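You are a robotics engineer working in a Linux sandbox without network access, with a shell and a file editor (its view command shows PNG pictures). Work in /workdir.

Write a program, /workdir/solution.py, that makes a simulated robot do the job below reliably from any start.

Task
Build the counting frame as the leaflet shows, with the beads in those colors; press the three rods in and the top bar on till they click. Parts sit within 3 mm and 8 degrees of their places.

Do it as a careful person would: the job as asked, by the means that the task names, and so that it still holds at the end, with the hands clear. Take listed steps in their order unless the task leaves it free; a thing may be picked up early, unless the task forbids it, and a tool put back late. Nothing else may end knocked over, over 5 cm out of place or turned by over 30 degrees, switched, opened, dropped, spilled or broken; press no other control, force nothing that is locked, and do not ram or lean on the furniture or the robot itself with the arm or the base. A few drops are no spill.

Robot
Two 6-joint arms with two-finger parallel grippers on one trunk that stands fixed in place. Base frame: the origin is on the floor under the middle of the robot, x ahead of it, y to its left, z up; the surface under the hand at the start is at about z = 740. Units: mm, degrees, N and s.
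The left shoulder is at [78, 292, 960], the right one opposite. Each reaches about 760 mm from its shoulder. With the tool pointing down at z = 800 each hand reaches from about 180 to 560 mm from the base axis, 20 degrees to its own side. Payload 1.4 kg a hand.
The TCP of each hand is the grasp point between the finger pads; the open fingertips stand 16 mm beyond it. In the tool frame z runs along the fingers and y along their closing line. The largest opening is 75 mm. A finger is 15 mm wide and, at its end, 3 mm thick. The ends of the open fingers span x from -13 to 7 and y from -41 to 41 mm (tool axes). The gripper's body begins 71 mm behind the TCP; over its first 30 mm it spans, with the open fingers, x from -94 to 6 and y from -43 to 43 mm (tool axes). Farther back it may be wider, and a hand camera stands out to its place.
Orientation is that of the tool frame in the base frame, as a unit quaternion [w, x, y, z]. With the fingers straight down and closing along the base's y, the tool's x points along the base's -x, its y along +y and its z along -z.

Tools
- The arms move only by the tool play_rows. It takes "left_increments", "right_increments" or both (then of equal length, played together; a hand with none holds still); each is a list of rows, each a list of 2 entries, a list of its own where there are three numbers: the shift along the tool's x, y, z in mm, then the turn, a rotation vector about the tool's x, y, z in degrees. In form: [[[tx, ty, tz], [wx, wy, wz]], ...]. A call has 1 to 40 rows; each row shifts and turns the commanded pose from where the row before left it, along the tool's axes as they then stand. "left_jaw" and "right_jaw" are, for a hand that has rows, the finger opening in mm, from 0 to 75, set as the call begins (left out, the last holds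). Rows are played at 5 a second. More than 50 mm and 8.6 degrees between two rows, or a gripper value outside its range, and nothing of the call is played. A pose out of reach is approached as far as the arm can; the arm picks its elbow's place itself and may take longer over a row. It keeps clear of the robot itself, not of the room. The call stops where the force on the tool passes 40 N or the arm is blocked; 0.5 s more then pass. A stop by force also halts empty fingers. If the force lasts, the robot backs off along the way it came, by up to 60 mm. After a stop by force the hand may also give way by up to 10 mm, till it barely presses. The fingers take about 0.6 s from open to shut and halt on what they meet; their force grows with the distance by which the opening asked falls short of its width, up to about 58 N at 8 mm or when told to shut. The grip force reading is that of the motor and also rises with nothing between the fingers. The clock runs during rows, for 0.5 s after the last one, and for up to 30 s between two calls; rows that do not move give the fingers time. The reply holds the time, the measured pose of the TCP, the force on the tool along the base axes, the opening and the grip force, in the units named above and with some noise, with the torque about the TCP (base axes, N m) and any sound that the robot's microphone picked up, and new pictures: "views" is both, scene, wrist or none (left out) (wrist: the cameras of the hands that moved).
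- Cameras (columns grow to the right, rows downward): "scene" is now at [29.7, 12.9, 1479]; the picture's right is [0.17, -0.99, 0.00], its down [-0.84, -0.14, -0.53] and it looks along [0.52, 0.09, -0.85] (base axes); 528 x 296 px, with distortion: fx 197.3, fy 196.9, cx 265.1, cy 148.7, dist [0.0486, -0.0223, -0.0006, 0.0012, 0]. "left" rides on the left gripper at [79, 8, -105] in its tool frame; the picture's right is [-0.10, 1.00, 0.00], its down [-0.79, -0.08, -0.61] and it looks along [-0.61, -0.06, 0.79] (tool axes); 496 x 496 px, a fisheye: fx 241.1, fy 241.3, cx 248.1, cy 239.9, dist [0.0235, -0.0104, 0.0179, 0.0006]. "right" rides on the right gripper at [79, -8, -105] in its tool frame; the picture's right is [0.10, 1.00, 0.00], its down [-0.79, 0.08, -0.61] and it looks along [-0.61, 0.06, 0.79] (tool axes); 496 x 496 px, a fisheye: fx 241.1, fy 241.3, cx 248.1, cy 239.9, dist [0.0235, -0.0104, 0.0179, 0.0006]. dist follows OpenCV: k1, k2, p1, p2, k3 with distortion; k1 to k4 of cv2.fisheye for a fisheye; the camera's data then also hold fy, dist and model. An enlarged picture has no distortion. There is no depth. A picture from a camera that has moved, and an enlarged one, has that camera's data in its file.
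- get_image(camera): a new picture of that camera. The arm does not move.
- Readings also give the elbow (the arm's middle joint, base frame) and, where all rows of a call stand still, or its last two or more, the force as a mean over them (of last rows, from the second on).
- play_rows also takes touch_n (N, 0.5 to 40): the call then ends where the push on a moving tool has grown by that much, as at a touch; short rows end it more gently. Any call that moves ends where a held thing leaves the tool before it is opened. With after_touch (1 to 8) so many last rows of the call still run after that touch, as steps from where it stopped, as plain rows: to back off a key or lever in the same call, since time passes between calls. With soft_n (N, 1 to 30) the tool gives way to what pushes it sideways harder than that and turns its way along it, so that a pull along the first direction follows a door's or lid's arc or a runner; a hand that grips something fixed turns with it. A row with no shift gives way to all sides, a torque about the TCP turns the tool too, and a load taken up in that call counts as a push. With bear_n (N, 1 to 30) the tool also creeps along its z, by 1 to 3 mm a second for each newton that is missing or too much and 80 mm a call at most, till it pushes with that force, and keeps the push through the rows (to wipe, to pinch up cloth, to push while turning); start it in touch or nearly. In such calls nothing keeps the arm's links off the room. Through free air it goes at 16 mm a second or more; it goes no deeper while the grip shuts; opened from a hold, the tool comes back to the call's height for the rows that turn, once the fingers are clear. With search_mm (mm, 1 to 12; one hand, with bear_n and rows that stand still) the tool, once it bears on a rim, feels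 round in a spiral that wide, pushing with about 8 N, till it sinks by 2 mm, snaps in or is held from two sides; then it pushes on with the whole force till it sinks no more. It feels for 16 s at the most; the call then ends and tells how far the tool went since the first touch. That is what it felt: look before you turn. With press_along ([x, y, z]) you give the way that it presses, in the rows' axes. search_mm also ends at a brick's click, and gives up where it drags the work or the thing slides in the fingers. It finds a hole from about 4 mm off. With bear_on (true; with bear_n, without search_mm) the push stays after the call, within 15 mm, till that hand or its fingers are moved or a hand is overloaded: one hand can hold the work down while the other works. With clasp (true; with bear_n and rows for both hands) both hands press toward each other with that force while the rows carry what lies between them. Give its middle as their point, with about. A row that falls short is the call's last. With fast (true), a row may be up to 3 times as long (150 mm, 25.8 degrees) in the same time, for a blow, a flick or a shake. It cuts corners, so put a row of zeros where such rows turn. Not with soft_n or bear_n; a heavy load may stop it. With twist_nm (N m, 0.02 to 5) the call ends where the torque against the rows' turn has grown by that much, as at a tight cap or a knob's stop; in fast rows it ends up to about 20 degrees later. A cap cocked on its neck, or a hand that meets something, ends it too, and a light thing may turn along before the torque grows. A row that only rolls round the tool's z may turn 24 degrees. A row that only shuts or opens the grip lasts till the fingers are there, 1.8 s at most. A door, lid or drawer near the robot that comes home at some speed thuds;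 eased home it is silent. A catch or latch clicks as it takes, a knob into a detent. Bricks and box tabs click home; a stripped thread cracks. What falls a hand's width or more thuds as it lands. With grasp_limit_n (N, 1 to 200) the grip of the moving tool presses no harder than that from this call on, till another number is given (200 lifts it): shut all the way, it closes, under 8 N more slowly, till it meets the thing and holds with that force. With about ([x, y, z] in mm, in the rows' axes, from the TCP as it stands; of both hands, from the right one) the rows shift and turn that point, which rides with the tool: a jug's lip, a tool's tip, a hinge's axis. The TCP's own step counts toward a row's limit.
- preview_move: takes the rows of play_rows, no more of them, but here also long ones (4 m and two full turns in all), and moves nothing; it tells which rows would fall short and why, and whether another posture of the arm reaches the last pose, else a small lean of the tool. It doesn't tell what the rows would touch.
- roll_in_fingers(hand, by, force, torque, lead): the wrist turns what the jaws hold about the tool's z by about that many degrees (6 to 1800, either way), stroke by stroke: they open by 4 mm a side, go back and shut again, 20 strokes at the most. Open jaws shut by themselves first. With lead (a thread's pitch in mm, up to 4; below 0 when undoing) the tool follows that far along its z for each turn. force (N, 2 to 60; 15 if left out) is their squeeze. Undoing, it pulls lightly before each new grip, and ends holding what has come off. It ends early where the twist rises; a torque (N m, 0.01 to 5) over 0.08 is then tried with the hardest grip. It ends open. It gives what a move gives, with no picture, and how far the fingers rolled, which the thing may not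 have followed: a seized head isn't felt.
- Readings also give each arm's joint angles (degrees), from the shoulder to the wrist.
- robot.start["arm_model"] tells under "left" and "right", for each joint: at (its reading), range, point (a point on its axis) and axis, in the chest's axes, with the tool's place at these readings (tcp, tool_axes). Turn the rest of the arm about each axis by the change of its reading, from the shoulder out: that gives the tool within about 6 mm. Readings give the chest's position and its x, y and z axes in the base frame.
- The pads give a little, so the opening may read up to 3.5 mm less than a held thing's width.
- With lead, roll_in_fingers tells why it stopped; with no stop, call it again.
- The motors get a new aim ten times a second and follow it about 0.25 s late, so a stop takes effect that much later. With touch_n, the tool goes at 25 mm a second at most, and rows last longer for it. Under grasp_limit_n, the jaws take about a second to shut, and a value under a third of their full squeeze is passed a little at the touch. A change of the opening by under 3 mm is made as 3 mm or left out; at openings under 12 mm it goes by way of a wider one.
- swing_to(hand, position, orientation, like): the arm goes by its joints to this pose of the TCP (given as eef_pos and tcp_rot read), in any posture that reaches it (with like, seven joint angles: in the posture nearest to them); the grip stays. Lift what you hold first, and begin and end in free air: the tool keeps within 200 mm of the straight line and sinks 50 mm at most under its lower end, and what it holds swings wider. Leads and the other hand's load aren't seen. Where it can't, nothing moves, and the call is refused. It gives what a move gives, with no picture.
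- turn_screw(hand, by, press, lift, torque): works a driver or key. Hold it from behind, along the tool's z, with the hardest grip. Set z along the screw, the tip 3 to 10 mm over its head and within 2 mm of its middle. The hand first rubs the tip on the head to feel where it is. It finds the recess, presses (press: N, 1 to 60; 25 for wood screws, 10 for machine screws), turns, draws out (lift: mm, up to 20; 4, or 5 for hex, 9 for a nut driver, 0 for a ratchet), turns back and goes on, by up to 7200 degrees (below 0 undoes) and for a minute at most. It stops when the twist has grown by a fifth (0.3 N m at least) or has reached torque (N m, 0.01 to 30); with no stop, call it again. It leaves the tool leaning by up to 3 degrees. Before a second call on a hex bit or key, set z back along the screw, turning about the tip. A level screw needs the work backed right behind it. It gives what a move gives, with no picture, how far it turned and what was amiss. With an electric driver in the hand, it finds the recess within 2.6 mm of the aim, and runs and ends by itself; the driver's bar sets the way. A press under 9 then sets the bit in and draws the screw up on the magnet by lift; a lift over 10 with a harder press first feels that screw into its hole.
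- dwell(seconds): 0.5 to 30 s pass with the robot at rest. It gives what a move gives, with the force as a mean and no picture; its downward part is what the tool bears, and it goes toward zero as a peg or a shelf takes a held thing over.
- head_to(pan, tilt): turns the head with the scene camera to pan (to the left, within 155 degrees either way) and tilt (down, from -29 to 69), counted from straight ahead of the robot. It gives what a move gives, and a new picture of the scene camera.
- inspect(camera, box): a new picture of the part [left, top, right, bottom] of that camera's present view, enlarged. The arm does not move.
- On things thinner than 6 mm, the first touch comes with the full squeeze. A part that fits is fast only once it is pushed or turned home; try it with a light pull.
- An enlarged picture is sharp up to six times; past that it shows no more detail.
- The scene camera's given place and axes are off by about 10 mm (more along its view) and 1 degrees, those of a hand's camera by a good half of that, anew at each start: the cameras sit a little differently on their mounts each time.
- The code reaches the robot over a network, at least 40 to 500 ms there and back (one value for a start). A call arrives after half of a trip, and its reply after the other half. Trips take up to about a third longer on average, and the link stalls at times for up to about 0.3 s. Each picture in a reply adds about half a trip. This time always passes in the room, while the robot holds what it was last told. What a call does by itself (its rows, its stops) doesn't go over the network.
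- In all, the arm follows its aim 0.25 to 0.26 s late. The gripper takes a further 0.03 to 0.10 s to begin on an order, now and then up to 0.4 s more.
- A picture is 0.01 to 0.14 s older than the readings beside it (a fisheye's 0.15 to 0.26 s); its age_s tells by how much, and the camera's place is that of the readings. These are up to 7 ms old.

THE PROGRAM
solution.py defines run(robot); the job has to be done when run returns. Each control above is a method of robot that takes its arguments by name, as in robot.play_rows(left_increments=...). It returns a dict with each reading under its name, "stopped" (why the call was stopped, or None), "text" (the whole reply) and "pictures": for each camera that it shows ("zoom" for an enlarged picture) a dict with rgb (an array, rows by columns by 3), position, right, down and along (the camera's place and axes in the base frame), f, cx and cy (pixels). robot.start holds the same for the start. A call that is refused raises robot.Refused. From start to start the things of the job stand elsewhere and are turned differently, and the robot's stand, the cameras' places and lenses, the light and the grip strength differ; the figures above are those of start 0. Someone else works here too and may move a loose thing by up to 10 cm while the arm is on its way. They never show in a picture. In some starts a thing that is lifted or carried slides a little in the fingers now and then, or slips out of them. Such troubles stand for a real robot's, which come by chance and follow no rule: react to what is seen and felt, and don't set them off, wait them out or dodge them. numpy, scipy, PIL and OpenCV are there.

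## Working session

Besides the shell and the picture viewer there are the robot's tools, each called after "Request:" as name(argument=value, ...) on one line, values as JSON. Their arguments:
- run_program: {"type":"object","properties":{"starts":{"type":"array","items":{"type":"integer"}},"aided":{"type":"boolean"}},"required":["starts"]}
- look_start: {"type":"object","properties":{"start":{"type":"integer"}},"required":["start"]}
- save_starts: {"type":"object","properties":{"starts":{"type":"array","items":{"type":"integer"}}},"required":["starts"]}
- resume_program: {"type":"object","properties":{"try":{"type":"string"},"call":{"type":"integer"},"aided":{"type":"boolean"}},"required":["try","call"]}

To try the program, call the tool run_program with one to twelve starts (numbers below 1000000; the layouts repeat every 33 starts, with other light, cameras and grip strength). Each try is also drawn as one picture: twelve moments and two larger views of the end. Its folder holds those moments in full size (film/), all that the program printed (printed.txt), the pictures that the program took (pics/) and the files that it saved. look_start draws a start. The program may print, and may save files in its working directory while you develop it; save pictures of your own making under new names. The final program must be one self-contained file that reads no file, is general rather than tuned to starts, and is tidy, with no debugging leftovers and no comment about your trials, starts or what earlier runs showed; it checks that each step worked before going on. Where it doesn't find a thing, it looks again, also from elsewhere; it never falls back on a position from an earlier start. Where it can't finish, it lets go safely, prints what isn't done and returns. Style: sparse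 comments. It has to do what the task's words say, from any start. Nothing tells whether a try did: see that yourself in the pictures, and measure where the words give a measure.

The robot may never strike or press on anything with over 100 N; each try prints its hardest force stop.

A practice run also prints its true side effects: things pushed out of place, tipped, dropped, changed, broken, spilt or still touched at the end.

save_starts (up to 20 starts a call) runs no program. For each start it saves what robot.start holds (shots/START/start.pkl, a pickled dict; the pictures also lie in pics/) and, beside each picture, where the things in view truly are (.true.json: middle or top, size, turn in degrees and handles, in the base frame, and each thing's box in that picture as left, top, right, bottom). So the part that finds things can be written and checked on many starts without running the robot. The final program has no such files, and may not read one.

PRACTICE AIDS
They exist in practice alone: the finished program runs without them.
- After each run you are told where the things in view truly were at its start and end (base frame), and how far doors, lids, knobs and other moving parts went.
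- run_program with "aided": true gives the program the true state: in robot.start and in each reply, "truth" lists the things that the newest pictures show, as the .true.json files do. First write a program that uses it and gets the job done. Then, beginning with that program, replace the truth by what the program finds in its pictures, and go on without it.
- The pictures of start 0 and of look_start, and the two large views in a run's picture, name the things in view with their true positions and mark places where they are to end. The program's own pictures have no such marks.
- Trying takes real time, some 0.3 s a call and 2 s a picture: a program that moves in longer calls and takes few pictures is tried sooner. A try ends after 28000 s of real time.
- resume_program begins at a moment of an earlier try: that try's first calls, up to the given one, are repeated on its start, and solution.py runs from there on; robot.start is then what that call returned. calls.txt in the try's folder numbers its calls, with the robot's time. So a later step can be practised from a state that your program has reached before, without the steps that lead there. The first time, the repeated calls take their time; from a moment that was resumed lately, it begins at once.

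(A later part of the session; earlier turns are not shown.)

```bash
cd /workdir && cat src/a_geom.py src/c_vision.py
```

```text
"""Builds the counting frame: rods, beads, middle beam, yellow beads, top bar."""
import functools
import itertools

import cv2
import numpy as np
from scipy.spatial import ConvexHull, cKDTree
from scipy.spatial.transform import Rotation

TABLE = 740.0
HANDS = ("left", "right")
SIDE = {"left": 1, "right": -1}
UP = np.array([0.0, 0.0, 1.0])
norm = np.linalg.norm


# ---------------------------------------------------------------- geometry

def spin(axis, degrees):
    c, s = np.cos(np.radians(degrees)), np.sin(np.radians(degrees))
    i, j = (axis + 1) % 3, (axis + 2) % 3
    R = np.eye(3)
    R[i, i], R[i, j], R[j, i], R[j, j] = c, -s, s, c
    return R


def frame(p=(0, 0, 0), R=None):
    T = np.eye(4)
    T[:3, 3] = p
    if R is not None:
        T[:3, :3] = R
    return T


def flat(x, y, z, yaw=0.0):
    return frame((x, y, z), spin(2, yaw))


def inv(T):
    return frame(-T[:3, :3].T @ T[:3, 3], T[:3, :3].T)


def carry(T, P):
    return np.asarray(P, float) @ T[:3, :3].T + T[:3, 3]


def turn(degrees):
    return cv2.Rodrigues(np.radians(np.array(degrees, float)))[0]


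def turn_of(R):
    return np.degrees(Rotation.from_matrix(R).as_rotvec())


def step(v):
    return frame(v[:3], turn(v[3:]))


def step_of(T):
    return np.r_[T[:3, 3], turn_of(T[:3, :3])]


def shifted(T, by):
    return frame(T[:3, 3] + by, T[:3, :3])


def raised(T, by):
    return shifted(T, UP * by)


def between(A, B, s):
    R = A[:3, :3] @ turn(s * turn_of(A[:3, :3].T @ B[:3, :3]))
    return frame((1 - s) * A[:3, 3] + s * B[:3, 3], R)


def yaw_of(T):
    return np.degrees(np.arctan2(T[1, 0], T[0, 0]))


def wrap(a, period=360.0):
    return (a + period / 2) % period - period / 2


def unit(v):
    return v / (norm(v, axis=-1, keepdims=True) + 1e-12)


def lean_of(T):
    return np.degrees(np.arccos(np.clip(T[2, 2], -1, 1)))


def aligning(a, b):
    """The least rotation that takes direction a to direction b."""
    c = np.cross(a, b)
    return turn(unit(c) * np.degrees(np.arctan2(norm(c), a @ b)))


def circle(r, z, x=0.0, y=0.0, n=32):
    a = np.arange(n) * 2 * np.pi / n
    return np.c_[x + r * np.cos(a), y + r * np.sin(a), np.full(n, float(z))]


def lathe(profile, x=0.0, y=0.0, n=32):
    return np.vstack([circle(r, z, x, y, n) for r, z in profile])


def block(xs, ys, zs):
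    return np.array(list(itertools.product(xs, ys, zs)), float)


def oblong(x, y, z):
    return np.array([[-x, -y, z], [x, -y, z], [x, y, z], [-x, y, z]], float)


class Solid:
    """A convex body, for hiding and for clearance."""

    def __init__(self, points):
        planes = np.unique(ConvexHull(points).equations.round(4), axis=0)
        self.points, self.normals, self.offsets = points, planes[:, :3], planes[:, 3]
        self.centre = (points.min(0) + points.max(0)) / 2
        self.radius = norm(points - self.centre, axis=1).max()

    def distance(self, P):
        return (P @ self.normals.T + self.offsets).max(-1)

    def hides(self, eye, P, margin):
        a = self.normals @ eye + self.offsets - margin
        d = (P - eye) @ self.normals.T
        d[np.abs(d) < 1e-9] = 1e-9
        t = -a / d
        enter = np.maximum(np.where(d < 0, t, 0).max(1), 0)
        leave = np.minimum(np.where(d > 0, t, 1).min(1), 1 - 2.0 / norm(P - eye, axis=1))
        return enter < leave


# ---------------------------------------------------------------- pictures

# hue from, hue to, least and most saturation, least brightness (grey is 1)
COLOURS = {
    "red": (-14, 11, 0.42, 2, 0.09),
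    "blue": (210, 255, 0.40, 2, 0.09),
    "green": (98, 155, 0.36, 2, 0.07),
    "yellow": (41, 64, 0.52, 2, 0.22),
    "orange": (11, 29, 0.48, 2, 0.25),
    "brown": (13, 32, 0.42, 2, 0.18),
    "brass": (28, 54, 0.66, 2, 0.20),
    "tan": (27, 62, 0.19, 0.64, 0.42),
    "white": (0, 360, -1, 0.17, 0.85),
}


def ramp(x, width):
    return np.clip(0.5 + x / width, 0, 1)


def likeness(rgb, colour):
    hsv = cv2.cvtColor(rgb, cv2.COLOR_RGB2HSV)
    h, s, v = hsv[..., 0], hsv[..., 1], hsv[..., 2]
    if colour == "black":
        return ramp(0.55 - v, 0.2) * ramp(0.12 - s * v, 0.06)
    h0, h1, s0, s1, v0 = COLOURS[colour]
    hue = 1.0 if h1 - h0 >= 360 else ramp((h1 - h0) / 2 - np.abs(wrap(h - (h0 + h1) / 2)), 5)
    return hue * ramp(s - s0, 0.12) * ramp(s1 - s, 0.1) * ramp(v - v0, min(v0, 0.15))


def grey_of(rgb):
    rgb = rgb.reshape(-1, 3).astype(np.float32)
    top = rgb.max(1)
    dull = (top > 70) & (top < 245) & (top - rgb.min(1) < 0.2 * top)
    return np.median(rgb[dull & (rgb[:, 1] < 0.527 * (rgb[:, 0] + rgb[:, 2]))], 0)


class Picture:
    def __init__(self, data, grey):
        self.rgb = cv2.GaussianBlur(data["rgb"].astype(np.float32), (0, 0), 0.7) / grey
        self.size = np.array(self.rgb.shape[1::-1])
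        self.f = np.array([data["f"], data.get("fy", data["f"])])
        self.c = np.array([data["cx"], data["cy"]])
        self.lens, self.k = data.get("model"), data.get("dist")
        u, _, vt = np.linalg.svd(np.array([data["right"], data["down"], data["along"]]).T)
        self.read = frame(data["position"], u @ vt)
        self.pose = self.read

    def bend(self, r):
        k, r2 = self.k, r * r
        if self.lens == "fisheye":
            return 1 + r2 * (k[0] + r2 * (k[1] + r2 * (k[2] + r2 * k[3])))
        return 1 + r2 * (k[0] + r2 * k[1]) if self.lens else np.ones_like(r)

    def pixels(self, P):
        """Pixels of points given in the camera's frame."""
        side = norm(P[..., :2], axis=-1) + 1e-9
        if self.lens == "fisheye":
            r = np.arctan2(side, P[..., 2])
        else:
            r = side / np.maximum(P[..., 2], 1e-3)
        return P[..., :2] * (r * self.bend(np.minimum(r, 1.5)) / side)[..., None] * self.f + self.c

    def rays(self, uv):
        u = (np.asarray(uv, float) - self.c) / self.f
        r = bent = norm(u, axis=-1) + 1e-9
        for _ in range(8):
            r = bent / self.bend(r)
        angle = r if self.lens == "fisheye" else np.arctan(r)
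        return np.concatenate([u * (np.sin(angle) / bent)[..., None], np.cos(angle)[..., None]], -1)

    def project(self, P):
        return self.pixels(carry(inv(self.pose), P))

    def on_level(self, uv, z):
        d = self.rays(uv) @ self.pose[:3, :3].T
        return self.pose[:3, 3] + d * (z - self.pose[2, 3]) / np.minimum(d[..., 2:], -1e-3)

    def shows(self, uv, rim=3):
        inside = ((uv >= rim) & (uv < self.size - 1 - rim)).all(-1)
        return inside & (norm(uv - self.c, axis=-1) < 272) if self.lens == "fisheye" else inside

    def sample(self, uv):
        return cv2.remap(self.rgb, uv.astype(np.float32), None, cv2.INTER_LINEAR,
                         borderMode=cv2.BORDER_REPLICATE)


class Edge:
    """The outline of a convex body or, given the way it faces, the rim of a flat patch or hole."""

    def __init__(self, points, colour, solid=0, facing=None, hole=False, heights=None, dense=1.0):
        self.points, self.colour, self.solid = points, colour, solid
        self.facing, self.hole, self.heights, self.dense = facing, hole, heights, dense
        self.centre = points.mean(0)

    def moved(self, T, solid):
        return Edge(carry(T, self.points), self.colour, self.solid + solid,
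                    None if self.facing is None else T[:3, :3] @ self.facing, self.hole,
                    self.heights and tuple(np.add(self.heights, T[2, 3])), self.dense)

    def samples(self, eye, f):
        """Points along the edge, and points a little off the coloured side."""
        if self.facing is not None and unit(eye - self.centre) @ self.facing < 0.15:
            return np.zeros((2, 0, 3))
        along = unit(self.centre - eye)
        across = aligning(UP, along)[:, :2]
        d = self.points - eye
        plane = (d @ across) / np.maximum(d @ along, 1.0)[:, None]
        ring = cv2.convexHull(plane.astype(np.float32) * 1000, returnPoints=False).ravel()
        if len(ring) < 3:
            return np.zeros((2, 0, 3))
        a, b = d[ring], d[np.roll(ring, -1)]
        normals = unit(np.cross(a, b)) * (1 if self.hole else -1)
        normals *= np.sign(np.sum(np.cross(a, b) @ along))
        ends = np.cumsum(norm(unit(b) - unit(a), axis=1))
        n = int(np.clip(self.dense * ends[-1] * f / 5, 14, 90 * self.dense))
        at = (np.arange(n) + 0.5) / n * ends[-1]
        i = np.searchsorted(ends, at)
        begins = np.r_[0, ends[:-1]]
        s = ((at - begins[i]) / (ends[i] - begins[i]))[:, None]
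        ra, rb = norm(a[i], axis=1)[:, None], norm(b[i], axis=1)[:, None]
        s = s * ra / (s * ra + (1 - s) * rb)
        P = eye + a[i] * (1 - s) + b[i] * s
        keep = np.ones(n, bool)
        if self.heights:
            keep = (P[:, 2] > self.heights[0]) & (P[:, 2] < self.heights[1])
        return np.array([P, P + normals[i] * 0.1])[:, keep]


def visible_edges(pic, model, T, screens):
    """Unhidden edge points of a model at T (camera frame), their pixels, normals and colours."""
    eye = inv(T)[:3, 3]
    parts = [e.samples(eye, pic.f[0]) for e in model.edges]
    P, Q = np.concatenate(parts, 1)
    index = np.repeat(np.arange(len(parts)), [p.shape[1] for p in parts])
    C = carry(T, P)
    uv = pic.pixels(C)
    keep = pic.shows(uv) & (C[:, 2] > 15)
    own = np.array([e.solid for e in model.edges])[index]
    for i, solid in enumerate(model.solids):
        keep &= (own == i) | ~solid.hides(eye, P, 0.4)
    for solid, to_solid, margin in screens:
        if keep.any():
            keep[keep] = ~solid.hides(to_solid[:3, 3], carry(to_solid, C[keep]), margin)
    normal = unit(pic.pixels(carry(T, Q[keep])) - uv[keep])
    return P[keep], uv[keep], normal, np.array([e.colour for e in model.edges])[index[keep]]


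def find_edges(pic, uv, normal, colours, reach, rim):
    """How far along each normal its edge lies (px), how well it shows, and whether it could."""
    pitch = max(0.5, reach.max() / 28)
    half, gap, deep = (max(1, round(px / pitch)) for px in (1.0, 2.0, max(rim, 2.0)))
    n = int(np.ceil(reach.max() / pitch)) + deep + 1
    t = np.arange(-n, n + 1) * pitch
    line = uv[:, None] + t[:, None] * normal[:, None]
    side = normal[:, None, ::-1] * [1, -1]
    rgb = (pic.sample(line - side) + pic.sample(line) + pic.sample(line + side)) / 3
    change = np.roll(rgb, half, 1) - np.roll(rgb, -half, 1)
    strength = norm(change, axis=2)
    score, blind = np.zeros_like(strength), rgb[:, n].max(1) < 0.12
    for colour in set(colours):
        k = colours == colour
        like = likeness(rgb[k], colour)
        inner, outer = np.maximum(np.roll(like, gap, 1), 0.7 * np.roll(like, deep, 1)), np.roll(like, -gap, 1)
        blind[k] |= np.minimum(inner, outer)[:, n] > 0.5
        if colour in ("white", "black"):
            strength[k] = np.maximum(change[k].sum(2) * (0.6 if colour == "white" else -0.6), 0)
            outer = outer * 0.3
        score[k] = strength[k] / (strength[k] + 0.25) * inner * (1 - 0.8 * outer)
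    peak = (strength >= np.roll(strength, 1, 1)) & (strength > np.roll(strength, -1, 1))
    score *= peak & (np.abs(t) <= reach[:, None])
    best = (score * np.exp(-0.7 * (t / reach[:, None]) ** 2)).argmax(1).clip(1, 2 * n - 1)
    rows = np.arange(len(uv))
    a, b, c = (strength[rows, best + i] for i in (-1, 0, 1))
    offset = t[best] + pitch * np.clip(0.5 * (a - c) / np.minimum(a - 2 * b + c, -1e-6), -1, 1)
    return offset, np.clip((score[rows, best] - 0.04) / 0.3, 0, 1), blind


class Fit:
    """A model's pose in the camera's frame, fitted to the edges in pictures from one place.

    The seventh unknown is how far all edges seem to lie outward, in pixels.
    """

    def __init__(self, pics, model, guess, cover, screens=(), reach=6.0):
        prior = np.pad(np.linalg.inv(cover), (0, 1))
        prior[6, 6] = 1 / 0.25**2
        self.pose, self.share, self.count = guess, 0.0, 0
        T = guess
        for mm in [reach * 0.6**i for i in range(8) if reach * 0.6**i > 1.2] + [1.2, 1.0]:
            found = list(filter(None, (self.measure(pic, model, T, screens, mm) for pic in pics)))
            if not found:
                return
            J, offset, weight, blind, scale = (np.concatenate(x) for x in zip(*found))
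            drift, v = np.r_[step_of(inv(guess) @ T), 0], np.zeros(7)
            for width in (0.7, 0.45, 0.3, 0.2, 0.2):
                soft = np.maximum(scale * width, 0.45)
                w = weight / (1 + ((offset - J @ v) / soft) ** 2) ** 2 / (2 * soft) ** 2
                info = J.T @ (J * w[:, None])
                v = np.linalg.solve(info + prior, J.T @ (w * offset) - prior @ drift)
            T = T @ step(v[:6])
        hit = (weight > 0.15) & (np.abs(offset - J @ v) < np.maximum(0.9, 0.45 * scale))
        self.pose, self.count = T, int(hit.sum())
        self.share = self.count / np.where(blind & ~hit, 0.35, 1).sum()
        self.info = info[:6, :6] - np.outer(info[6, :6], info[6, :6]) / (info[6, 6] + prior[6, 6])
        self.pull = (self.info + prior[:6, :6]) @ step_of(inv(guess) @ T)

    @staticmethod
    def measure(pic, model, T, screens, mm):
        P, uv, normal, colours = visible_edges(pic, model, T, screens)
        if len(P) < 6:
            return None
        per_mm = pic.f[0] / norm(carry(T, P), axis=1)
        scale = np.maximum(mm * per_mm, 2.0)
        J = [((pic.pixels(carry(T @ step(e * 0.02), P)) - uv) * normal).sum(1) / 0.02
             for e in np.eye(6)]
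        return np.transpose(J + [np.ones(len(P))]), *find_edges(pic, uv, normal, colours, scale, per_mm.mean()), scale

    def finding(self, floor):
        """W and r such that W times the step from the guess is r, with unit noise."""
        value, axes = np.linalg.eigh(self.info)
        value, axes = value[value > 1e-3], axes[:, value > 1e-3]
        noise = np.diag(max(1.0, self.count / 60) / value) + axes.T @ np.diag(np.square(floor)) @ axes
        white = np.linalg.inv(np.linalg.cholesky(noise))
        return white @ axes.T, white @ (axes.T @ self.pull / value)


class TopView:
    """Pictures from one place, laid out on a level just over the table."""

    CORNER, CELL, SHAPE, LEVEL = np.array([150.0, -660.0]), 2.0, (350, 620), TABLE + 10

    def __init__(self, pics):
        P = self.place(np.moveaxis(np.indices(self.SHAPE), 0, -1))
        P = np.dstack([P, np.full(self.SHAPE, self.LEVEL)])
        self.pic, self.then, self.rgb = pics[0], pics[0].pose, np.zeros(P.shape, np.float32)
        for pic in pics:
            C = carry(inv(pic.pose), P)
            uv = pic.pixels(C)
            shown = pic.shows(uv, 1) & (C[..., 2] > 20)
            self.rgb[shown] = pic.sample(uv)[shown]

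    def place(self, cells):
        return self.CORNER + np.asarray(cells) * self.CELL

    def peaks(self, score, least, apart, most):
        score = score.copy()
        for _ in range(most):
            i, j = np.unravel_index(score.argmax(), score.shape)
            if score[i, j] < least:
                return
            yield i, j
            cv2.circle(score, (int(j), int(i)), int(apart), -1, -1)

    def at_height(self, xy, z):
        """Where a point of this view lies, by the camera's pose as it is now believed."""
        ray = self.pic.pose[:3, :3] @ carry(inv(self.then), (*xy, self.LEVEL))
        return (self.pic.pose[:3, 3] + ray * (z - self.pic.pose[2, 3]) / ray[2])[:2]

    def discs(self, colour, most=9):
        r = norm(np.indices((31, 31)) - 15, axis=0) * self.CELL
        inner, outer = (r > 7) & (r < 15), (r > 23) & (r < 28)
        kernel = inner / inner.sum() - 1.2 * outer / outer.sum()
        score = cv2.filter2D(likeness(self.rgb, colour), -1, kernel.astype(np.float32))
        return [flat(*self.at_height(self.place(cell), TABLE + 8), TABLE + 8)
                for cell in self.peaks(score, 0.35, 26 / self.CELL, most)]

    def oblongs(self, colour, length, width, top, most=4):
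        """Likely places (x, y and yaw) of a box of this colour and size."""
        like = likeness(self.rgb, colour)
        if colour == "white":
            like *= ramp(self.rgb.min(2) - 1.15, 0.3)
        like = cv2.resize(like, None, fx=0.5, fy=0.5, interpolation=cv2.INTER_AREA)
        u, v = (np.indices((67, 67)) - 33) * 2 * self.CELL
        scores, yaws = [], np.arange(0, 180, 4.0)
        for a in np.radians(yaws):
            out = np.maximum(np.abs(u * np.cos(a) + v * np.sin(a)) - length / 2,
                             np.abs(v * np.cos(a) - u * np.sin(a)) - width / 2)
            inner, outer = ramp(-out, 4), ramp(6 - np.abs(out - 12), 4)
            scores.append(cv2.filter2D(like, -1, (inner / inner.sum() - outer / outer.sum())))
        scores = np.array(scores)
        return [(*self.at_height(self.place((2 * i + 0.5, 2 * j + 0.5)), top), yaws[scores[:, i, j].argmax()])
                for i, j in self.peaks(scores.max(0), 0.25, 20 / self.CELL, most)]
```

```bash
cd /workdir && cat src/d_models.py src/e_arm.py
```

```text
# ---------------------------------------------------------------- the kit and the gripper

PLATE, SHOULDER, NECK, POST_TOP = 24.0, 101.0, 140.0, 152.0
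PITCH, POST_X, DOT_Y = 42.0, 80.0, -31.0
ROD, FERRULE, ROD_FOOT = 140.0, 15.0, 9.0
RACK_PITCH, RACK_FLOOR, RACK_TOP = 44.0, 3.5, 26.0
COLUMNS = ("red", "blue", "green")
HALF_HEIGHT = {"bead": 8.0, "beam": 6.0, "bar": 8.5, "rod": ROD / 2, "foot": 0.0, "rack": 0.0}


class Model:
    """Edges to see it by, solids that hide things, and balls that fill it."""

    def __init__(self, edges, solids, balls=()):
        self.edges, self.solids = edges, [Solid(s) for s in solids]
        self.balls = np.vstack(balls) if len(balls) else np.zeros((0, 4))
        points = np.vstack([e.points for e in edges])
        self.centre = (points.min(0) + points.max(0)) / 2
        self.radius = norm(points - self.centre, axis=1).max()

    def balls_at(self, T):
        return np.c_[carry(T, self.balls[:, :3]), self.balls[:, 3]]


def joined(parts):
    """One model of several, each given by its kind and its pose."""
    edges, solids, balls = [], [], []
    for kind, T in parts:
        edges += [e.moved(T, len(solids)) for e in MODELS[kind].edges]
        solids += [carry(T, s.points) for s in MODELS[kind].solids]
        balls.append(MODELS[kind].balls_at(T))
    return Model(edges, solids, balls)


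def balls_in(low, high, r=5.0):
    spans = [np.linspace(a + r, b - r, int(np.ceil((b - a - 2 * r) / 9)) + 1)
             for a, b in zip(low, high)]
    P = block(spans[0], spans[1], spans[2][-1:])
    return np.c_[P, np.full(len(P), r + 0.5)]


def balls_up(x, z0, z1, r):
    z = np.linspace(z0 + r, z1 - r, int((z1 - z0) / 6))
    return np.c_[np.full(len(z), x), np.zeros(len(z)), z, np.full(len(z), r + 0.5)]


def bead_model(colour):
    arc = np.linspace(0, np.pi / 2, 5)
    profile = [(12 + 5 * np.sin(a), s * (3 + 5 * np.cos(a))) for s in (-1, 1) for a in arc]
    edges = [Edge(lathe(profile, n=48), colour)]
    edges += [Edge(circle(6.5, s * 6.7), colour, facing=s * UP, hole=True) for s in (-1, 1)]
    solid = lathe([(14, -8), (17, -4), (17, 4), (14, 8)], n=12)
    return Model(edges, [solid], [np.c_[circle(9, 0, n=8), np.full(8, 8.5)]])


def rod_model():
    h = ROD / 2
    profile, joint = [(6, -h), (6, h - 4), (3.5, h)], FERRULE - h
    edges = [Edge(lathe(profile), "tan", heights=(joint + 1, h + 1), dense=1.5),
             Edge(lathe([(6, -h), (6, joint)]), "brass", heights=(-h - 1, joint - 0.5), dense=2)]
    return Model(edges, [lathe(profile, n=8)], [balls_up(0, -h, h, 6)])


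def beam_model():
    edges = []
    for s in (-1, 1):
        edges.append(Edge(oblong(95, 14, 6 * s), "white", facing=s * UP, dense=2))
        for x, r in ((-POST_X, 8.5), (-PITCH, 6.5), (0, 6.5), (PITCH, 6.5), (POST_X, 8.5)):
            edges.append(Edge(circle(r, 6 * s, x), "white", facing=s * UP, hole=True))
    return Model(edges, [block((-95, 95), (-14, 14), (-6, 6))],
                 [balls_in((-95, -14, -6), (95, 14, 6))])


def bar_model():
    body = block((-95, 95), (-14, 14), (-8.5, 8.5))
    return Model([Edge(body, "orange", dense=2.5)], [body],
                 [balls_in((-95, -14, -8.5), (95, 14, 8.5))])


def rack_model():
    body = block((-62, 62), (-18, 18), (0, RACK_TOP))
    return Model([Edge(body, "brown", dense=2)], [body],
                 [balls_in((-62, -18, 0), (62, 18, RACK_TOP))])


def foot_model():
    edges = [Edge(block((-100, 100), (-45, 45), (9, PLATE)), "tan", dense=2)]
    solids = [block((-100, 100), (-45, 45), (0, PLATE))]
    balls = [balls_in((-100, -45, 0), (100, 45, PLATE))]
    for x in (-POST_X, POST_X):
        for r, z0, z1 in ((10, PLATE, SHOULDER), (8, SHOULDER, NECK), (5, NECK, POST_TOP)):
            profile = [(r, z0), (r, z1 - 1), (r - 1, z1)]
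            span = (z0 + (1 if z0 > PLATE else -1), z1 + (1 if z1 == POST_TOP else -2))
            edges.append(Edge(lathe(profile, x), "brown", len(solids), heights=span))
            solids.append(lathe(profile[:2], x, n=10))
            balls.append(balls_up(x, z0 - r, z1 + r / 3, r))
    for i, colour in enumerate(COLUMNS):
        x = (i - 1) * PITCH
        edges.append(Edge(circle(6.25, PLATE, x), "tan", facing=UP, hole=True))
        edges.append(Edge(circle(6.8, PLATE, x, DOT_Y), colour, facing=UP))
    return Model(edges, solids, balls)


def finger_parts(gap):
    """Tip, middle and root of both fingers; a section is z, least x, inner y and thickness."""
    sections = [(16, -4.1, 0, 2.8), (-8, -24.3, 0.5, 7.7), (-45, -57.4, 4.5, 21.8), (-63, -94, 3, 27)]
    corners = [np.array([[x, y, z], [7.8, 0, z], [7.8, t, z], [x, y + 2.5, z]])
               for z, x, y, t in sections]
    return [(np.vstack(corners[i:i + 2]) + [0, gap / 2, 0]) * [1, s, 1]
            for s in (-1, 1) for i in range(3)]


def finger_model(gap):
    spans = [(-7, 30), (-44, -9), None] * 2
    return Model([Edge(p, "black", heights=s, dense=2)
                  for p, s in zip(finger_parts(gap), spans) if s], [])


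@functools.cache
def hand_solids(hand, gap):
    """Fingers, palm, motor and wrist, and last the camera's stalk and the camera."""
    wide = max(44, gap / 2 + 27)
    camera = frame((86, 8 * SIDE[hand], -115), spin(1, -38))
    return [Solid(p) for p in finger_parts(gap) + [
        block((-94, 8), (-wide, wide), (-63, -76)),
        block((-94, 6), (-44, 44), (-76, -96)),
        lathe([(33, -96), (33, -200)], -44, n=10),
        block((-20, 80), (-9, 9), (-109, -121)),
        carry(camera, block((-13, 13), (-13, 13), (-13, 13)))]]


MODELS = {"rod": rod_model(), "beam": beam_model(), "bar": bar_model(), "rack": rack_model(),
          "foot": foot_model(), **{c: bead_model(c) for c in COLUMNS + ("yellow",)}}


# ---------------------------------------------------------------- arms

DOWN = np.diag([-1.0, 1.0, -1.0])
UPPER, FORE, KINK = 264.0, np.hypot(245, 60), np.degrees(np.arctan2(60, 245))
LIMITS = np.array([[-148, 173], [-88, 118], [2, 155], [-88, 88], [2, 178], [-118, 118]], float)
FRICTION = np.array([[0.2, 0.2, 0.2, 0.28, 0.28, 0.25], [0, 0.056, 0.07, 0.2, 0.1, 0]])
BACKLASH = np.array([0.19, 0.08, 0.05, 0.06, 0.08, 0.12])
STIFFNESS = np.radians([80, 80, 80, 10, 10, 10])

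# an arm's unknowns: joint offsets, sag under its weight, seat of its base and camera, and the rest
OFFSETS, SAG, BASE, MOUNT, REST = (slice(i, i + 6) for i in range(0, 30, 6))
WOBBLE = np.array([0.7, 0.7, 0.7, 0.18, 0.18, 0.18])
ERROR_MEAN = np.r_[0, 0.4, 0.4, 0, 0, 0, 0, 0.05, -0.06, 0.6, 1.5, 0, 0, 0, -2, 0, -1.1, 0, np.zeros(12)]
ERROR_SPREAD = np.r_[1.5, 0.6, 0.8, 3.5, 2.5, 3, 0.01, 0.04, 0.1, 0.25, 0.5, 0.01,
                     18, 7, 5, 0.3, 0.4, 1.8, 4, 4, 8, 0.5, 0.5, 0.5, WOBBLE]
MOST_MISREAD = 9.0


class Trouble(Exception):
    """A step did not go as it should."""


def chain(hand, q):
    """The tool's pose, and the shoulder, elbow and two wrist points."""
    s = SIDE[hand]
    R = spin(2, -s * q[0])
    points = [np.array([60, 300 * s, 960]) + R[:, 0] * 20]
    for angle, link in ((q[1], (0, 0, UPPER)), (q[2] - 90, (245, 0, 60)), (q[3] - 90, (0, 0, -74))):
        R = R @ spin(1, angle)
        points.append(points[-1] + R @ link)
    R = R @ spin(0, s * (q[4] - 90)) @ spin(2, s * q[5])
    return frame(points[-1] + R @ (-44, 0, -166.3), R @ DOWN), points


def solve(hand, T):
    """Joint angles for a pose, and the reach to spare (below zero where there is none)."""
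    s = SIDE[hand]
    w = T[:3, 3] - 166.3 * T[:3, 2] - 44 * T[:3, 0] - (60, 300 * s, 960)
    yaw = np.degrees(np.arctan2(w[1], w[0]))
    M = spin(2, -yaw) @ T[:3, :3] @ DOWN
    pitch = np.arctan2(M[0, 2], M[2, 2])
    r, z = np.hypot(w[0], w[1]) - 20 + 74 * np.sin(pitch), w[2] + 74 * np.cos(pitch)
    span = np.hypot(r, z)
    d = np.clip(span, 30, UPPER + FORE - 1e-6)
    lift = np.degrees(np.arctan2(r, z) - np.arccos((UPPER**2 + d * d - FORE**2) / (2 * UPPER * d)))
    bend = 180 + KINK - np.degrees(np.arccos((UPPER**2 + FORE**2 - d * d) / (2 * UPPER * FORE)))
    q = np.array([-s * yaw, lift, bend, np.degrees(pitch) - lift - bend + 180,
                  90 - s * np.degrees(np.arcsin(np.clip(M[1, 2], -1, 1))),
                  s * np.degrees(np.arctan2(M[1, 0], M[1, 1]))])
    room = min((q - LIMITS[:, 0]).min(), (LIMITS[:, 1] - q).min())
    return q, min(UPPER + FORE - span, 4 * (room - 3))


def mechanics(hand, q, about=(0, 0, 0)):
    """A point of the tool, its motion for a degree of each joint, and the torques of the arm's weight."""
    T, p = chain(hand, q)
    s, point = SIDE[hand], carry(T, about)
    out = spin(2, -s * q[0])
    axes = np.array([-s * UP, *[out[:, 1]] * 3, s * out @ spin(1, q[1:4].sum() - 180)[:, 0], -s * T[:3, 2]])
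    levers = np.cross(axes, point - np.array([(60, 300 * s, 960), *p, p[3]]))
    masses = np.array([1.1, 0.95, 0.4, 0.9])[:, None] * 9.81e-3
    centres = np.array(p[1:] + [carry(T, (-44, 0, -130))])
    pitching = [((centres[i:] - p[i]) * masses[i:]).sum(0) @ out[:, 0] for i in range(3)]
    rolling = -s * masses[3, 0] * ((centres[3] - p[3]) @ out[:, 1])
    return point, np.hstack([np.radians(levers), axes]).T, np.array([0, *pitching, rolling, 0])


def misreading(hand, q, x):
    """How far the joints truly stand from their readings."""
    point, J, weight = mechanics(hand, q)
    shift, twist = np.split(x[BASE], 2)
    motion = np.r_[shift + np.cross(np.radians(twist), point - (60, 300 * SIDE[hand], 960)), twist]
    seated = np.linalg.solve(J.T @ J + 1e-4 * np.eye(6), J.T @ motion)
    return x[OFFSETS] + x[SAG] * weight + seated / max(1, np.abs(seated).max() / MOST_MISREAD)


def bending(hand, q, force, about):
    """How far past q the joints must aim for a point of the tool to push with this force."""
    return np.degrees(mechanics(hand, q, about)[1][:3].T @ force) / 1000 / STIFFNESS


def tool_turn(yaw, tilt):
    """Fingers down and closing level, leaning by tilt toward the heading yaw."""
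    return spin(2, yaw) @ spin(1, -tilt) @ DOWN


def pose_read(reply, hand):
    w, x, y, z = reply[hand + "_tcp_rot"]
    return frame(reply[hand + "_eef_pos"], Rotation.from_quat([x, y, z, w]).as_matrix())


class Belief:
    """One Gaussian over the errors of arms and cameras and the places of things."""

    def __init__(self):
        self.x, self.P = np.zeros(0), np.zeros((0, 0))

    def add(self, spread):
        n, k = len(self.x), len(spread)
        self.x, self.P = np.r_[self.x, np.zeros(k)], np.pad(self.P, (0, k))
        index = np.arange(n, n + k)
        self.forget(index, spread)
        return index

    def forget(self, index, spread, keep=0.0):
        self.x[index] *= keep
        self.P[index] *= keep
        self.P[:, index] *= keep
        self.P[index, index] += (1 - keep**2) * np.square(spread)

    def surprise(self, index, J, r):
        S = J @ self.P[np.ix_(index, index)] @ J.T + np.eye(len(r))
        return r @ np.linalg.solve(S, r)

    def update(self, index, J, r):
        """Takes in that J times the change of x[index] is r, with unit noise."""
        PJ = self.P[:, index] @ J.T
        K = PJ @ np.linalg.inv(J @ PJ[index] + np.eye(len(r)))
        self.x += K @ r
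        self.P -= K @ PJ.T
        self.P = (self.P + self.P.T) / 2


class Head:
    name, held = "scene", None

    def __init__(self, start, belief):
        self.belief, self.index = belief, belief.add([7, 7, 14, 0.8, 0.8, 0.8])
        self.grey = grey_of(start["pictures"]["scene"]["rgb"])

    def camera(self, read, x):
        return read @ step(x)


class Arm:
    """One arm. Its poses are true ones: the readings put right by what the camera has shown."""

    def __init__(self, name, robot, belief):
        self.name, self.robot, self.belief = name, robot, belief
        self.index = belief.add(ERROR_SPREAD)
        belief.x[self.index] = ERROR_MEAN
        self.expect_true_ahead()
        data = robot.start["pictures"][name]
        self.grey = grey_of(data["rgb"])
        self.nominal = inv(pose_read(robot.start, name)) @ Picture(data, self.grey).read
        self.command = self.q = solve(name, pose_read(robot.start, name))[0]
        self.held = self.goal = self.strain = self.way_out = None
        self.clicks = 0
        self.lag, self.slack, self.trail = np.zeros(6), np.zeros(6), []
        self.play_off, self.lessons = np.zeros((2, 2, 6))
        self.take_in(robot.start)

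    def expect_true_ahead(self):
        """The readings of the TCP are nearly true straight ahead of the shoulder."""
        for reach, z in ((300, 800), (440, 880)):
            T = frame((reach, 300 * SIDE[self.name], z), DOWN)
            q, x = solve(self.name, T)[0], self.belief.x[self.index]
            J = [(self.tool(q, x + 0.01 * e) - self.tool(q, x))[:3, 3] / 0.01 for e in np.eye(len(x))]
            self.belief.update(self.index, np.transpose(J) / 2, (T - self.tool(q, x))[:3, 3] / 2)

    def take_in(self, reply):
        """Takes the readings, less the backlash that the way here has taken up."""
        q = solve(self.name, pose_read(reply, self.name))[0]
        trail = np.array([self.q + self.slack] + (self.trail or [q]))
        trail += np.outer(np.linspace(0, 1, len(trail)), q - trail[-1])
        for change in np.diff(trail, axis=0):
            self.slack = np.clip(self.slack + change, -BACKLASH, BACKLASH)
        self.belief.forget(self.index[REST], WOBBLE, np.exp(-norm(q - self.slack - self.q) / 25))
        self.q, self.reply, self.trail = q - self.slack, reply, []
        self.gap = max(reply[self.name + "_gripper_width"], 0.0)

    def tool(self, q, x):
        return chain(self.name, q + misreading(self.name, q, x))[0] @ step(x[REST])

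    def camera(self, read, x):
        q = solve(self.name, read @ inv(self.nominal))[0] - self.slack
        return self.tool(q, x) @ self.mount(x)

    def mount(self, x):
        return self.nominal @ step(x[MOUNT])

    @property
    def pose(self):
        return self.tool(self.q, self.belief.x[self.index])

    def joints(self, T, rounds=4):
        """The readings at which the tool truly is at T, and the reach to spare."""
        x = self.belief.x[self.index]
        true, spare = solve(self.name, T @ inv(step(x[REST])))
        q = true
        for _ in range(rounds if spare > -10 else 0):
            q = true - misreading(self.name, np.maximum(q, (-180, -180, KINK + 4, -180, 4, -180)), x)
        return q, min(spare, 4 * min((q - LIMITS[:, 0]).min() - 2, (LIMITS[:, 1] - q).min() - 2),
                      spare + 4 * min(min(q[2], true[2]) - KINK - 8, 0))

    def band(self, q):
        """How far the command leads each joint as it moves down and as it moves up."""
        width = BACKLASH + FRICTION[0] + FRICTION[1] * np.abs(mechanics(self.name, q)[2])
        return np.outer((-1, 1), width) + self.play_off

    def rows_through(self, qs, bends=None):
        """Rows through these readings, each led by the lag that friction will cause."""
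        if self.strain is None:
            low, high = self.band(self.q)
            self.goal, self.lag = self.q, np.clip(self.command - self.q, low - 0.4, high + 0.4)
        last, rows = chain(self.name, self.command)[0], []
        for i, q in enumerate(qs):
            low, high = self.band(q)
            slack = np.exp(-np.abs(q - self.goal) / 2)
            self.lag = np.clip(self.lag + 4 * (q - self.goal), low + slack * np.minimum(self.lag - low, 0),
                               high + slack * np.maximum(self.lag - high, 0))
            self.goal, self.strain = q, None if bends is None else bends[i]
            self.command = q + self.lag + (0 if bends is None else bends[i])
            self.trail.append(q)
            aim = chain(self.name, self.command)[0]
            size = step_of(inv(last) @ aim)
            n = int(max(norm(size[:3]) / 48, norm(size[3:]) / 8.3)) + 1
            for T in [between(last, aim, (k + 1) / n) for k in range(n)]:
                v = step_of(inv(last) @ T)
                rows.append([v[:3].tolist(), v[3:].tolist()])
                last = T
        return rows

    def learn_lag(self, moved):
        lag, band = self.command - self.q, self.band(self.q)
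        if (np.maximum(lag - band[1], band[0] - lag) < 1.0).all() or self.lessons.sum() < 12:
            hit = np.outer((-1, 1), moved) > 0.4
            self.lessons += hit
            self.play_off += hit * np.clip(lag - band, -0.7, 0.7) / np.minimum(self.lessons + 1, 6)

    def press(self, stages, about=(0, 0, 0), **options):
        """Goes through stages of pose, force at a point of the tool, and rows to get there."""
        q = self.q if self.strain is None else self.goal
        bend, qs, bends = np.zeros(6) if self.strain is None else self.strain, [], []
        for T, force, rows in stages:
            q1 = self.joints(T)[0]
            bend1 = bending(self.name, q1, np.array(force, float), about)
            qs += list(np.linspace(q, q1, rows + 1)[1:])
            bends += list(np.linspace(bend, bend1, rows + 1)[1:])
            q, bend = q1, bend1
        self.play(self.rows_through(qs, bends), **options)

    def play(self, rows, jaw=None, **options):
        if jaw is not None:
            options[self.name + "_jaw"] = float(np.clip(jaw, 0, 75))
        for i in range(0, len(rows), 40):
            reply = self.robot.play_rows(**{self.name + "_increments": rows[i:i + 40]}, **options)
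            self.clicks += any(sound in str(reply.get("heard")) for sound in ("click", "snap"))
            why = reply["stopped"] or next((v for key, v in reply.items() if "out of reach" in key), None)
            if why:
                self.trail = []
                self.take_in(reply)
                self.command, self.strain = self.q + self.band(self.q).mean(0), None
                self.lessons *= 0
                raise Trouble(f"the {self.name} arm stopped: {why}")
        self.take_in(reply)

    def wait(self, rows=2, **options):
        self.play([[[0, 0, 0], [0, 0, 0]]] * rows, **options)

    def line(self, T, pace=12.0, **options):
        """Goes straight to T by so many mm a row."""
        start = self.pose
        size = step_of(inv(start) @ T)
        n = int(max(norm(size[:3]) / pace, norm(size[3:]) / 4)) + 1
        shares = list(np.arange(1, n) / n) + [1 - 0.25 / n, 1]
        qs = [self.joints(between(start, T, s))[0] for s in shares]
        before = self.q
        self.play(self.rows_through(qs), **options)
        if pace <= 12:
            self.learn_lag(self.q - before)

    def grips(self, thing):
        return -4.5 < self.gap - WIDTH[thing.shape] < 2.5

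    def miss(self, T, about=(0, 0, 0)):
        return carry(T, about) - carry(self.pose, about)
```

```bash
cd /workdir && cat src/f_world.py
```

```text
# ---------------------------------------------------------------- what is where

BEADS = {"red": 4, "blue": 4, "green": 4, "yellow": 3}
BOXES = {"foot": ("tan", 200, 90, PLATE), "rack": ("brown", 124, 44, 20),
         "beam": ("white", 190, 28, 12), "bar": ("orange", 190, 32, 15), "rod": ("tan", 140, 12, 6)}
FRESH = (40, 40, 0.4, 0.3, 0.3, 10)
FIXED = (0.01,) * 6
SET_DOWN = (4, 4, 0.4, 0.3, 0.3, 3)
LEAFLET_SLOPE = 0.45
SCENE = block((190, 800), (-580, 460), (TABLE,))


def half_height(kind):
    return HALF_HEIGHT["bead" if kind in BEADS else kind]


def lying(kind, x, y, yaw=0.0):
    if kind == "rod":
        return frame((x, y, TABLE + 6), spin(2, yaw) @ spin(1, 90))
    return flat(x, y, TABLE + half_height(kind), yaw)


def seat_for(kind, column=1, level=0):
    z = {"rod": ROD_FOOT + ROD / 2, "beam": SHOULDER + 6, "yellow": SHOULDER + 20,
         "bar": NECK + 8.5}.get(kind, PLATE + 8 + 16 * level)
    return frame(((column - 1) * PITCH, 0, z))


def slot(i):
    return frame(((i - 1) * RACK_PITCH, 0, RACK_FLOOR + ROD / 2))


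class Thing:
    """A part with its pose in the base frame or in that of the hand or part that holds it."""

    def __init__(self, kind, belief):
        self.kind, self.belief, self.index = kind, belief, belief.add(np.ones(6))
        self.shape = "bead" if kind in BEADS else kind
        self.base = self.holder = self.last = None
        self.model, self.parts = MODELS.get(kind), []

    def put(self, T, spread=FIXED, holder=None):
        holders = [h for h in (self.holder, holder) if isinstance(h, Thing)]
        self.base, self.holder = T, holder
        self.belief.forget(self.index, spread)
        for h in holders:
            h.parts = [t for t in h.parts if t is not self] + [self] * (h is holder)
            h.model = joined([(h.kind, np.eye(4))] + [(t.kind, t.base) for t in h.parts])

    def lay(self, T, spread):
        """Puts it on the table; the spread is given as for a thing whose z points up."""
        self.put(T, np.take(spread, (2, 1, 0, 5, 4, 3)) if self.kind == "rod" else spread)

    def lose(self):
        self.last = self.pose[:3, 3]
        self.put(None)

    def loosen(self, spread):
        self.belief.P[self.index, self.index] += np.square(spread)

    @property
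    def own(self):
        return self.base @ step(self.belief.x[self.index])

    @property
    def pose(self):
        return self.holder.pose @ self.own if self.holder else self.own


class World:
    def __init__(self, robot):
        self.robot, self.belief = robot, Belief()
        self.head = Head(robot.start, self.belief)
        self.arms = [Arm(name, robot, self.belief) for name in HANDS]
        kinds = list(BOXES) + ["rod"] * 2 + [c for c, n in BEADS.items() for _ in range(n)]
        self.things = [Thing(kind, self.belief) for kind in kinds]
        self.foot, self.rack = self.things[:2]
        self.fingers = Thing("fingers", self.belief)
        for i, rod in enumerate(t for t in self.things if t.kind == "rod"):
            rod.put(slot(i), holder=self.rack)
        self.clutter, self.ground = np.zeros((0, 4)), np.zeros((0, 2))

    def placed(self, kind=None):
        """What is known to be on the table itself."""
        return [t for t in self.things
                if t.base is not None and not t.holder and kind in (None, t.kind)]

    def lost(self, kind=None):
        return [t for t in self.things if t.base is None and kind in (None, t.kind)]

    def balls(self, *without):
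        return np.vstack([t.model.balls_at(t.pose) for t in self.placed() if t not in without]
                         + [self.clutter])

    # ------------------------------------------------------------ looking

    def photo(self, eye, box=None):
        if box is None:
            data = self.robot.get_image(camera=eye.name)["pictures"][eye.name]
        else:
            data = self.robot.inspect(camera=eye.name, box=[int(v) for v in box])["pictures"]["zoom"]
        return self.placed_picture(eye, Picture(data, eye.grey))

    def placed_picture(self, eye, pic):
        pic.pose = eye.camera(pic.read, self.belief.x[eye.index])
        return pic

    def relation(self, eye, pic, thing):
        """A thing's pose in the camera's frame, and how that changes with the unknowns."""
        index, n = np.r_[eye.index, thing.index], len(eye.index)

        def seen(x):
            camera = eye.mount(x[:n]) if thing.holder is eye else eye.camera(pic.read, x[:n])
            return inv(camera) @ thing.base @ step(x[n:])

        x = self.belief.x[index]
        T = seen(x)
        J = [step_of(inv(T) @ seen(x + 0.01 * e)) / 0.01 for e in np.eye(len(x))]
        return T, np.transpose(J), index

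    def screens(self, eye, pic, thing, T):
        """The solids that may hide a thing that lies at T in the camera's frame."""
        camera = self.placed_picture(eye, pic).pose
        groups = [(t.model.solids, inv(t.pose) @ camera, 0.8)
                  for t in self.placed() + [eye.held] if t and t is not thing]
        if eye is not self.head and thing is not self.fingers:
            groups.append((hand_solids(eye.name, round(eye.gap))[:7], eye.mount(self.belief.x[eye.index]), 0.8))
        aim, near = carry(T, thing.model.centre), []
        wide = np.arcsin(min(1.0, (thing.model.radius + 10) / norm(aim)))
        for solids, to_solid, margin in groups:
            for solid in solids:
                c = carry(inv(to_solid), solid.centre)
                apart = np.arccos(np.clip(unit(c) @ unit(aim), -1, 1))
                if (apart < wide + np.arcsin(min(1.0, solid.radius / norm(c)))
                        and norm(c) - solid.radius < norm(aim) + thing.model.radius):
                    near.append((solid, to_solid, margin))
        return near

    def sight(self, eye, pics, thing, least=0.5, gate=40.0):
        """Fits a thing where it is believed to be and, if it is there, learns from that."""
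        T, J, index = self.relation(eye, pics[0], thing)
        S = J @ self.belief.P[np.ix_(index, index)] @ J.T
        doubt = np.sqrt(np.diag(S))
        lever = 0 if thing.kind in BEADS else np.radians(norm(doubt[3:])) * thing.model.radius / 2
        reach = np.clip(2.5 * np.hypot(doubt[:3].max(), lever), 4, 14)
        cover = 4 * S + np.diag([0.5, 0.5, 0.5, 0.1, 0.1, 0.1])
        fit = Fit(pics, thing.model, T, cover, self.screens(eye, pics[0], thing, T), reach)
        if fit.share < least or fit.count < 12:
            return None
        W, r = fit.finding([0.2 + norm(T[:3, 3]) / 1000] * 3 + [1.0 if thing.kind in BEADS else 0.2] * 3)
        if self.belief.surprise(index, W @ J, r) > gate:
            return None
        self.belief.update(index, W @ J, r)
        return fit

    def sight_fingers(self, arm, pics):
        self.fingers.model = finger_model(arm.gap)
        self.fingers.put(np.eye(4), (0.3, 0.3, 0.3, 0.1, 0.1, 0.1), arm)
        return self.sight(arm, pics, self.fingers, 0.4)

    def hidden(self, eye, pic, thing):
        T = self.relation(eye, pic, thing)[0]
        free, shown = (len(visible_edges(pic, thing.model, T, screens)[0])
                       for screens in ((), self.screens(eye, pic, thing, T)))
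        return shown <= 0.6 * free

    def shows_seated(self, arm, pics, kind, seat):
        """Whether a part of this kind is at this seat of the frame; None if that can't be seen."""
        camera = self.placed_picture(arm, pics[0]).pose
        T = inv(camera) @ self.foot.pose @ seat
        others = joined([("foot", np.eye(4))] + [(t.kind, t.base) for t in self.foot.parts
                                                 if not np.allclose(t.base, seat)])
        screens = [(solid, inv(self.foot.pose) @ camera, 0.3) for solid in others.solids]
        screens += [(solid, arm.mount(self.belief.x[arm.index]), 0.8)
                    for solid in hand_solids(arm.name, round(arm.gap))[:7]]
        if kind not in BEADS:
            fit = Fit(pics, MODELS[kind], T, np.diag(np.square([0.7, 0.7, 5, 1, 2, 0.5])), screens, 7)
            off = step_of(inv(T) @ fit.pose)
            if fit.share < .75 or abs(off[2]) + 1.4 * abs(off[4]) > 2: note(f"seat {fit.share:.2f}/{fit.count}", off[[2, 4]]) #dbg
            return fit.share > 0.5 and abs(off[2]) + 1.4 * abs(off[4]) < 3.5 if fit.count or fit.share else None
        toward = unit(inv(T)[:3, 3] * (1, 1, 0))
        P = carry(T, [17 * spin(2, a) @ toward + z * UP for a in (-10, 0, 10) for z in (-2, 0, 2)])
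        for solid, to_solid, margin in screens:
            P = P[~solid.hides(to_solid[:3, 3], carry(to_solid, P), margin)] if len(P) else P
        uv = pics[-1].pixels(P)
        uv = uv[pics[-1].shows(uv)]
        if len(uv) >= 5 and likeness(pics[-1].sample(uv[None]), kind).mean() < .8: note(f"seat {likeness(pics[-1].sample(uv[None]), kind).mean():.2f}") #dbg
        return likeness(pics[-1].sample(uv[None]), kind).mean() > 0.45 if len(uv) >= 5 else None

    def in_view(self, pic, within=330):
        """The things that a picture shows, nearest first."""
        centres = [(carry(inv(pic.pose) @ t.pose, t.model.centre), t) for t in self.placed()]
        return [t for c, t in sorted(centres, key=lambda pair: norm(pair[0]))
                if 0 < c[2] and norm(c) < within and pic.shows(pic.pixels(c), 30)]

    def get_bearings(self, arm, pic):
        """Puts a rough idea of the camera's place right by the pattern of the beads."""
        view, pairs = TopView([self.placed_picture(arm, pic)]), []
        beads = [t for t in self.in_view(pic, 480) if t.kind in BEADS]
        spots = {c: view.discs(c) for c in BEADS}
        index, n = np.concatenate([arm.index] + [t.index for t in beads]), len(arm.index)
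        for k, bead in enumerate(beads):
            T, J, _ = self.relation(arm, pic, bead)
            across = aligning(UP, unit(T[:3, 3]))[:, :2].T
            H = np.zeros((2, len(index)))
            H[:, :n], H[:, n + 6 * k:n + 6 * k + 6] = np.split(across @ T[:3, :3] @ J[:3] / 3, [n], 1)
            for spot in spots[bead.kind]:
                ray = unit(carry(inv(pic.pose), spot[:3, 3]))
                pairs.append((k, H, across @ ray * norm(T[:3, 3]) / 3))
        if not pairs:
            return 0
        owner, H, r = (np.array(x) for x in zip(*pairs))
        P, best = self.belief.P[np.ix_(index, index)], (0, [])
        for first in range(len(pairs)):
            x, C, taken, score, i = np.zeros(len(index)), P, [], 0.0, first
            while True:
                S = H @ C @ H.transpose(0, 2, 1) + np.eye(2)
                miss = r - H @ x
                far = np.sum(miss * np.linalg.solve(S, miss[..., None])[..., 0], 1)
                far[np.isin(owner, owner[taken])] = np.inf
                i = far.argmin() if taken else i
                if far[i] > 12:
                    break
                K = C @ H[i].T @ np.linalg.inv(S[i])
                x, C = x + K @ miss[i], C - K @ H[i] @ C
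                taken, score = taken + [i], score + 12 - far[i]
            best = max(best, (score, taken))
        if len(best[1]) >= 3:
            self.belief.update(index, np.vstack(H[best[1]]), np.concatenate(r[best[1]]))
        return len(best[1])

    # ------------------------------------------------------------ finding

    def try_at(self, eye, pics, thing, T):
        guess = inv(self.placed_picture(eye, pics[0]).pose) @ T
        cover = np.diag(np.square([8, 8, 8, 2, 2, 4]))
        return Fit(pics, thing.model, guess, cover, self.screens(eye, pics[0], thing, guess), 9)

    def places_for(self, kind, view):
        if kind in BEADS:
            return view.discs(kind)
        colour, length, width, top = BOXES[kind]
        return [lying(kind, x, y, yaw + half) for x, y, yaw in view.oblongs(colour, length, width, TABLE + top)
                for half in ((0,) if kind in ("beam", "bar") else (0, 180))]

    def is_taken(self, T):
        return any(solid.distance(carry(inv(t.pose), T[:3, 3])) < (8 if t.kind in BEADS else 2)
                   for t in self.placed() for solid in t.model.solids)

    def find(self, eye, pics):
        """Looks anywhere on the table for the things that have no known place."""
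        view = TopView([self.placed_picture(eye, pic) for pic in pics])
        for kind in list(BOXES) + list(BEADS):
            if not self.lost(kind):
                continue
            self.placed_picture(eye, pics[0])
            first = self.lost(kind)[0]
            fits = [(self.try_at(eye, pics, first, T), T) for T in self.places_for(kind, view)]
            far = [0 if first.last is None else max(0, norm(T[:2, 3] - first.last[:2]) - 120) for _, T in fits]
            for i in np.argsort([d / 800 - fit.share * fit.count**0.3 for d, (fit, _) in zip(far, fits)]):
                fit, T = fits[i]
                if fit.share > (0.62 if kind in BEADS else 0.72) and fit.count >= 12 and not self.is_taken(T):
                    for thing in self.lost(kind)[:1]:
                        thing.lay(T, FRESH)
                        if not self.sight(eye, pics, thing, 0.45):
                            thing.put(None)

    def scene_pictures(self):
        whole = self.photo(self.head)
        uv = whole.project(SCENE)
        low, high = np.maximum(uv.min(0), 0), np.minimum(uv.max(0), whole.size)
        size = (high - low) / (3, 2)
        corners = [low + size * (i, j) for i in range(3) for j in range(2)]
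        return whole, [self.photo(self.head, np.r_[np.maximum(c - 3, 0), np.minimum(c + size + 3, whole.size)])
                       for c in corners]

    def map_clutter(self, whole):
        """Fills with balls all that the scene camera can't tell from standing on the table."""
        rgb = self.placed_picture(self.head, whole).rgb
        grid = block(np.arange(150, 900, 8), np.arange(-620, 621, 8), (TABLE,)).reshape(94, -1, 3)

        def at(image, z):
            uv = whole.project(grid + UP * z).astype(np.float32)
            return cv2.remap(image.astype(np.float32), uv, None, cv2.INTER_NEAREST)

        rgb = rgb / np.median(at(rgb, 0)[25:60, 45:110], (0, 1))
        s, v = cv2.cvtColor(rgb, cv2.COLOR_RGB2HSV)[..., 1], rgb[..., 0]
        odd = ((s > 0.36) | (v < 0.4) | (v > 1.2)).astype(np.uint8)
        for thing in self.placed():
            for solid in thing.model.solids:
                outline = cv2.convexHull(whole.project(carry(thing.pose, solid.points)).round().astype(np.int32))
                cv2.fillConvexPoly(odd, outline, 0)
                cv2.polylines(odd, [outline], True, 0, 4)
        bare = at((s < 0.33) & (v > 0.7) & (v < 1.2), 0) > 0
        odd = cv2.morphologyEx(odd, cv2.MORPH_CLOSE, np.ones((5, 5), np.uint8))
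        odd = cv2.morphologyEx(odd, cv2.MORPH_OPEN, np.ones((2, 2), np.uint8))
        layers = np.arange(4, 330, 12)
        filled = np.logical_and.accumulate([at(odd, z) > 0 for z in layers]) & (np.cumsum(bare, 0) >= 4)
        leaflet = cv2.dilate(filled[17].astype(np.uint8), np.ones((15, 5), np.uint8))
        balls = []
        for z, here, above in zip(layers, filled, filled[1:]):
            inside = cv2.erode(here.astype(np.uint8), np.ones((3, 3), np.uint8)) > 0
            skin = here & ~(inside & above | (z > 40) & (np.cumsum(here, 0) > 6))
            balls.append(grid[skin] + UP * z + np.outer(leaflet[skin], (LEAFLET_SLOPE * z, 0, 0)))
        P = np.vstack(balls)
        self.clutter = np.c_[P, np.full(len(P), 6.0)]
        if len(self.placed()) > 10 and not len(self.ground):
            hull = ConvexHull(np.vstack([t.model.balls_at(t.pose)[:, :2] for t in self.placed()])).equations
            self.ground = grid[(grid[..., :2] @ hull[:, :2].T + hull[:, 2]).max(-1) < 0][:, :2]
```

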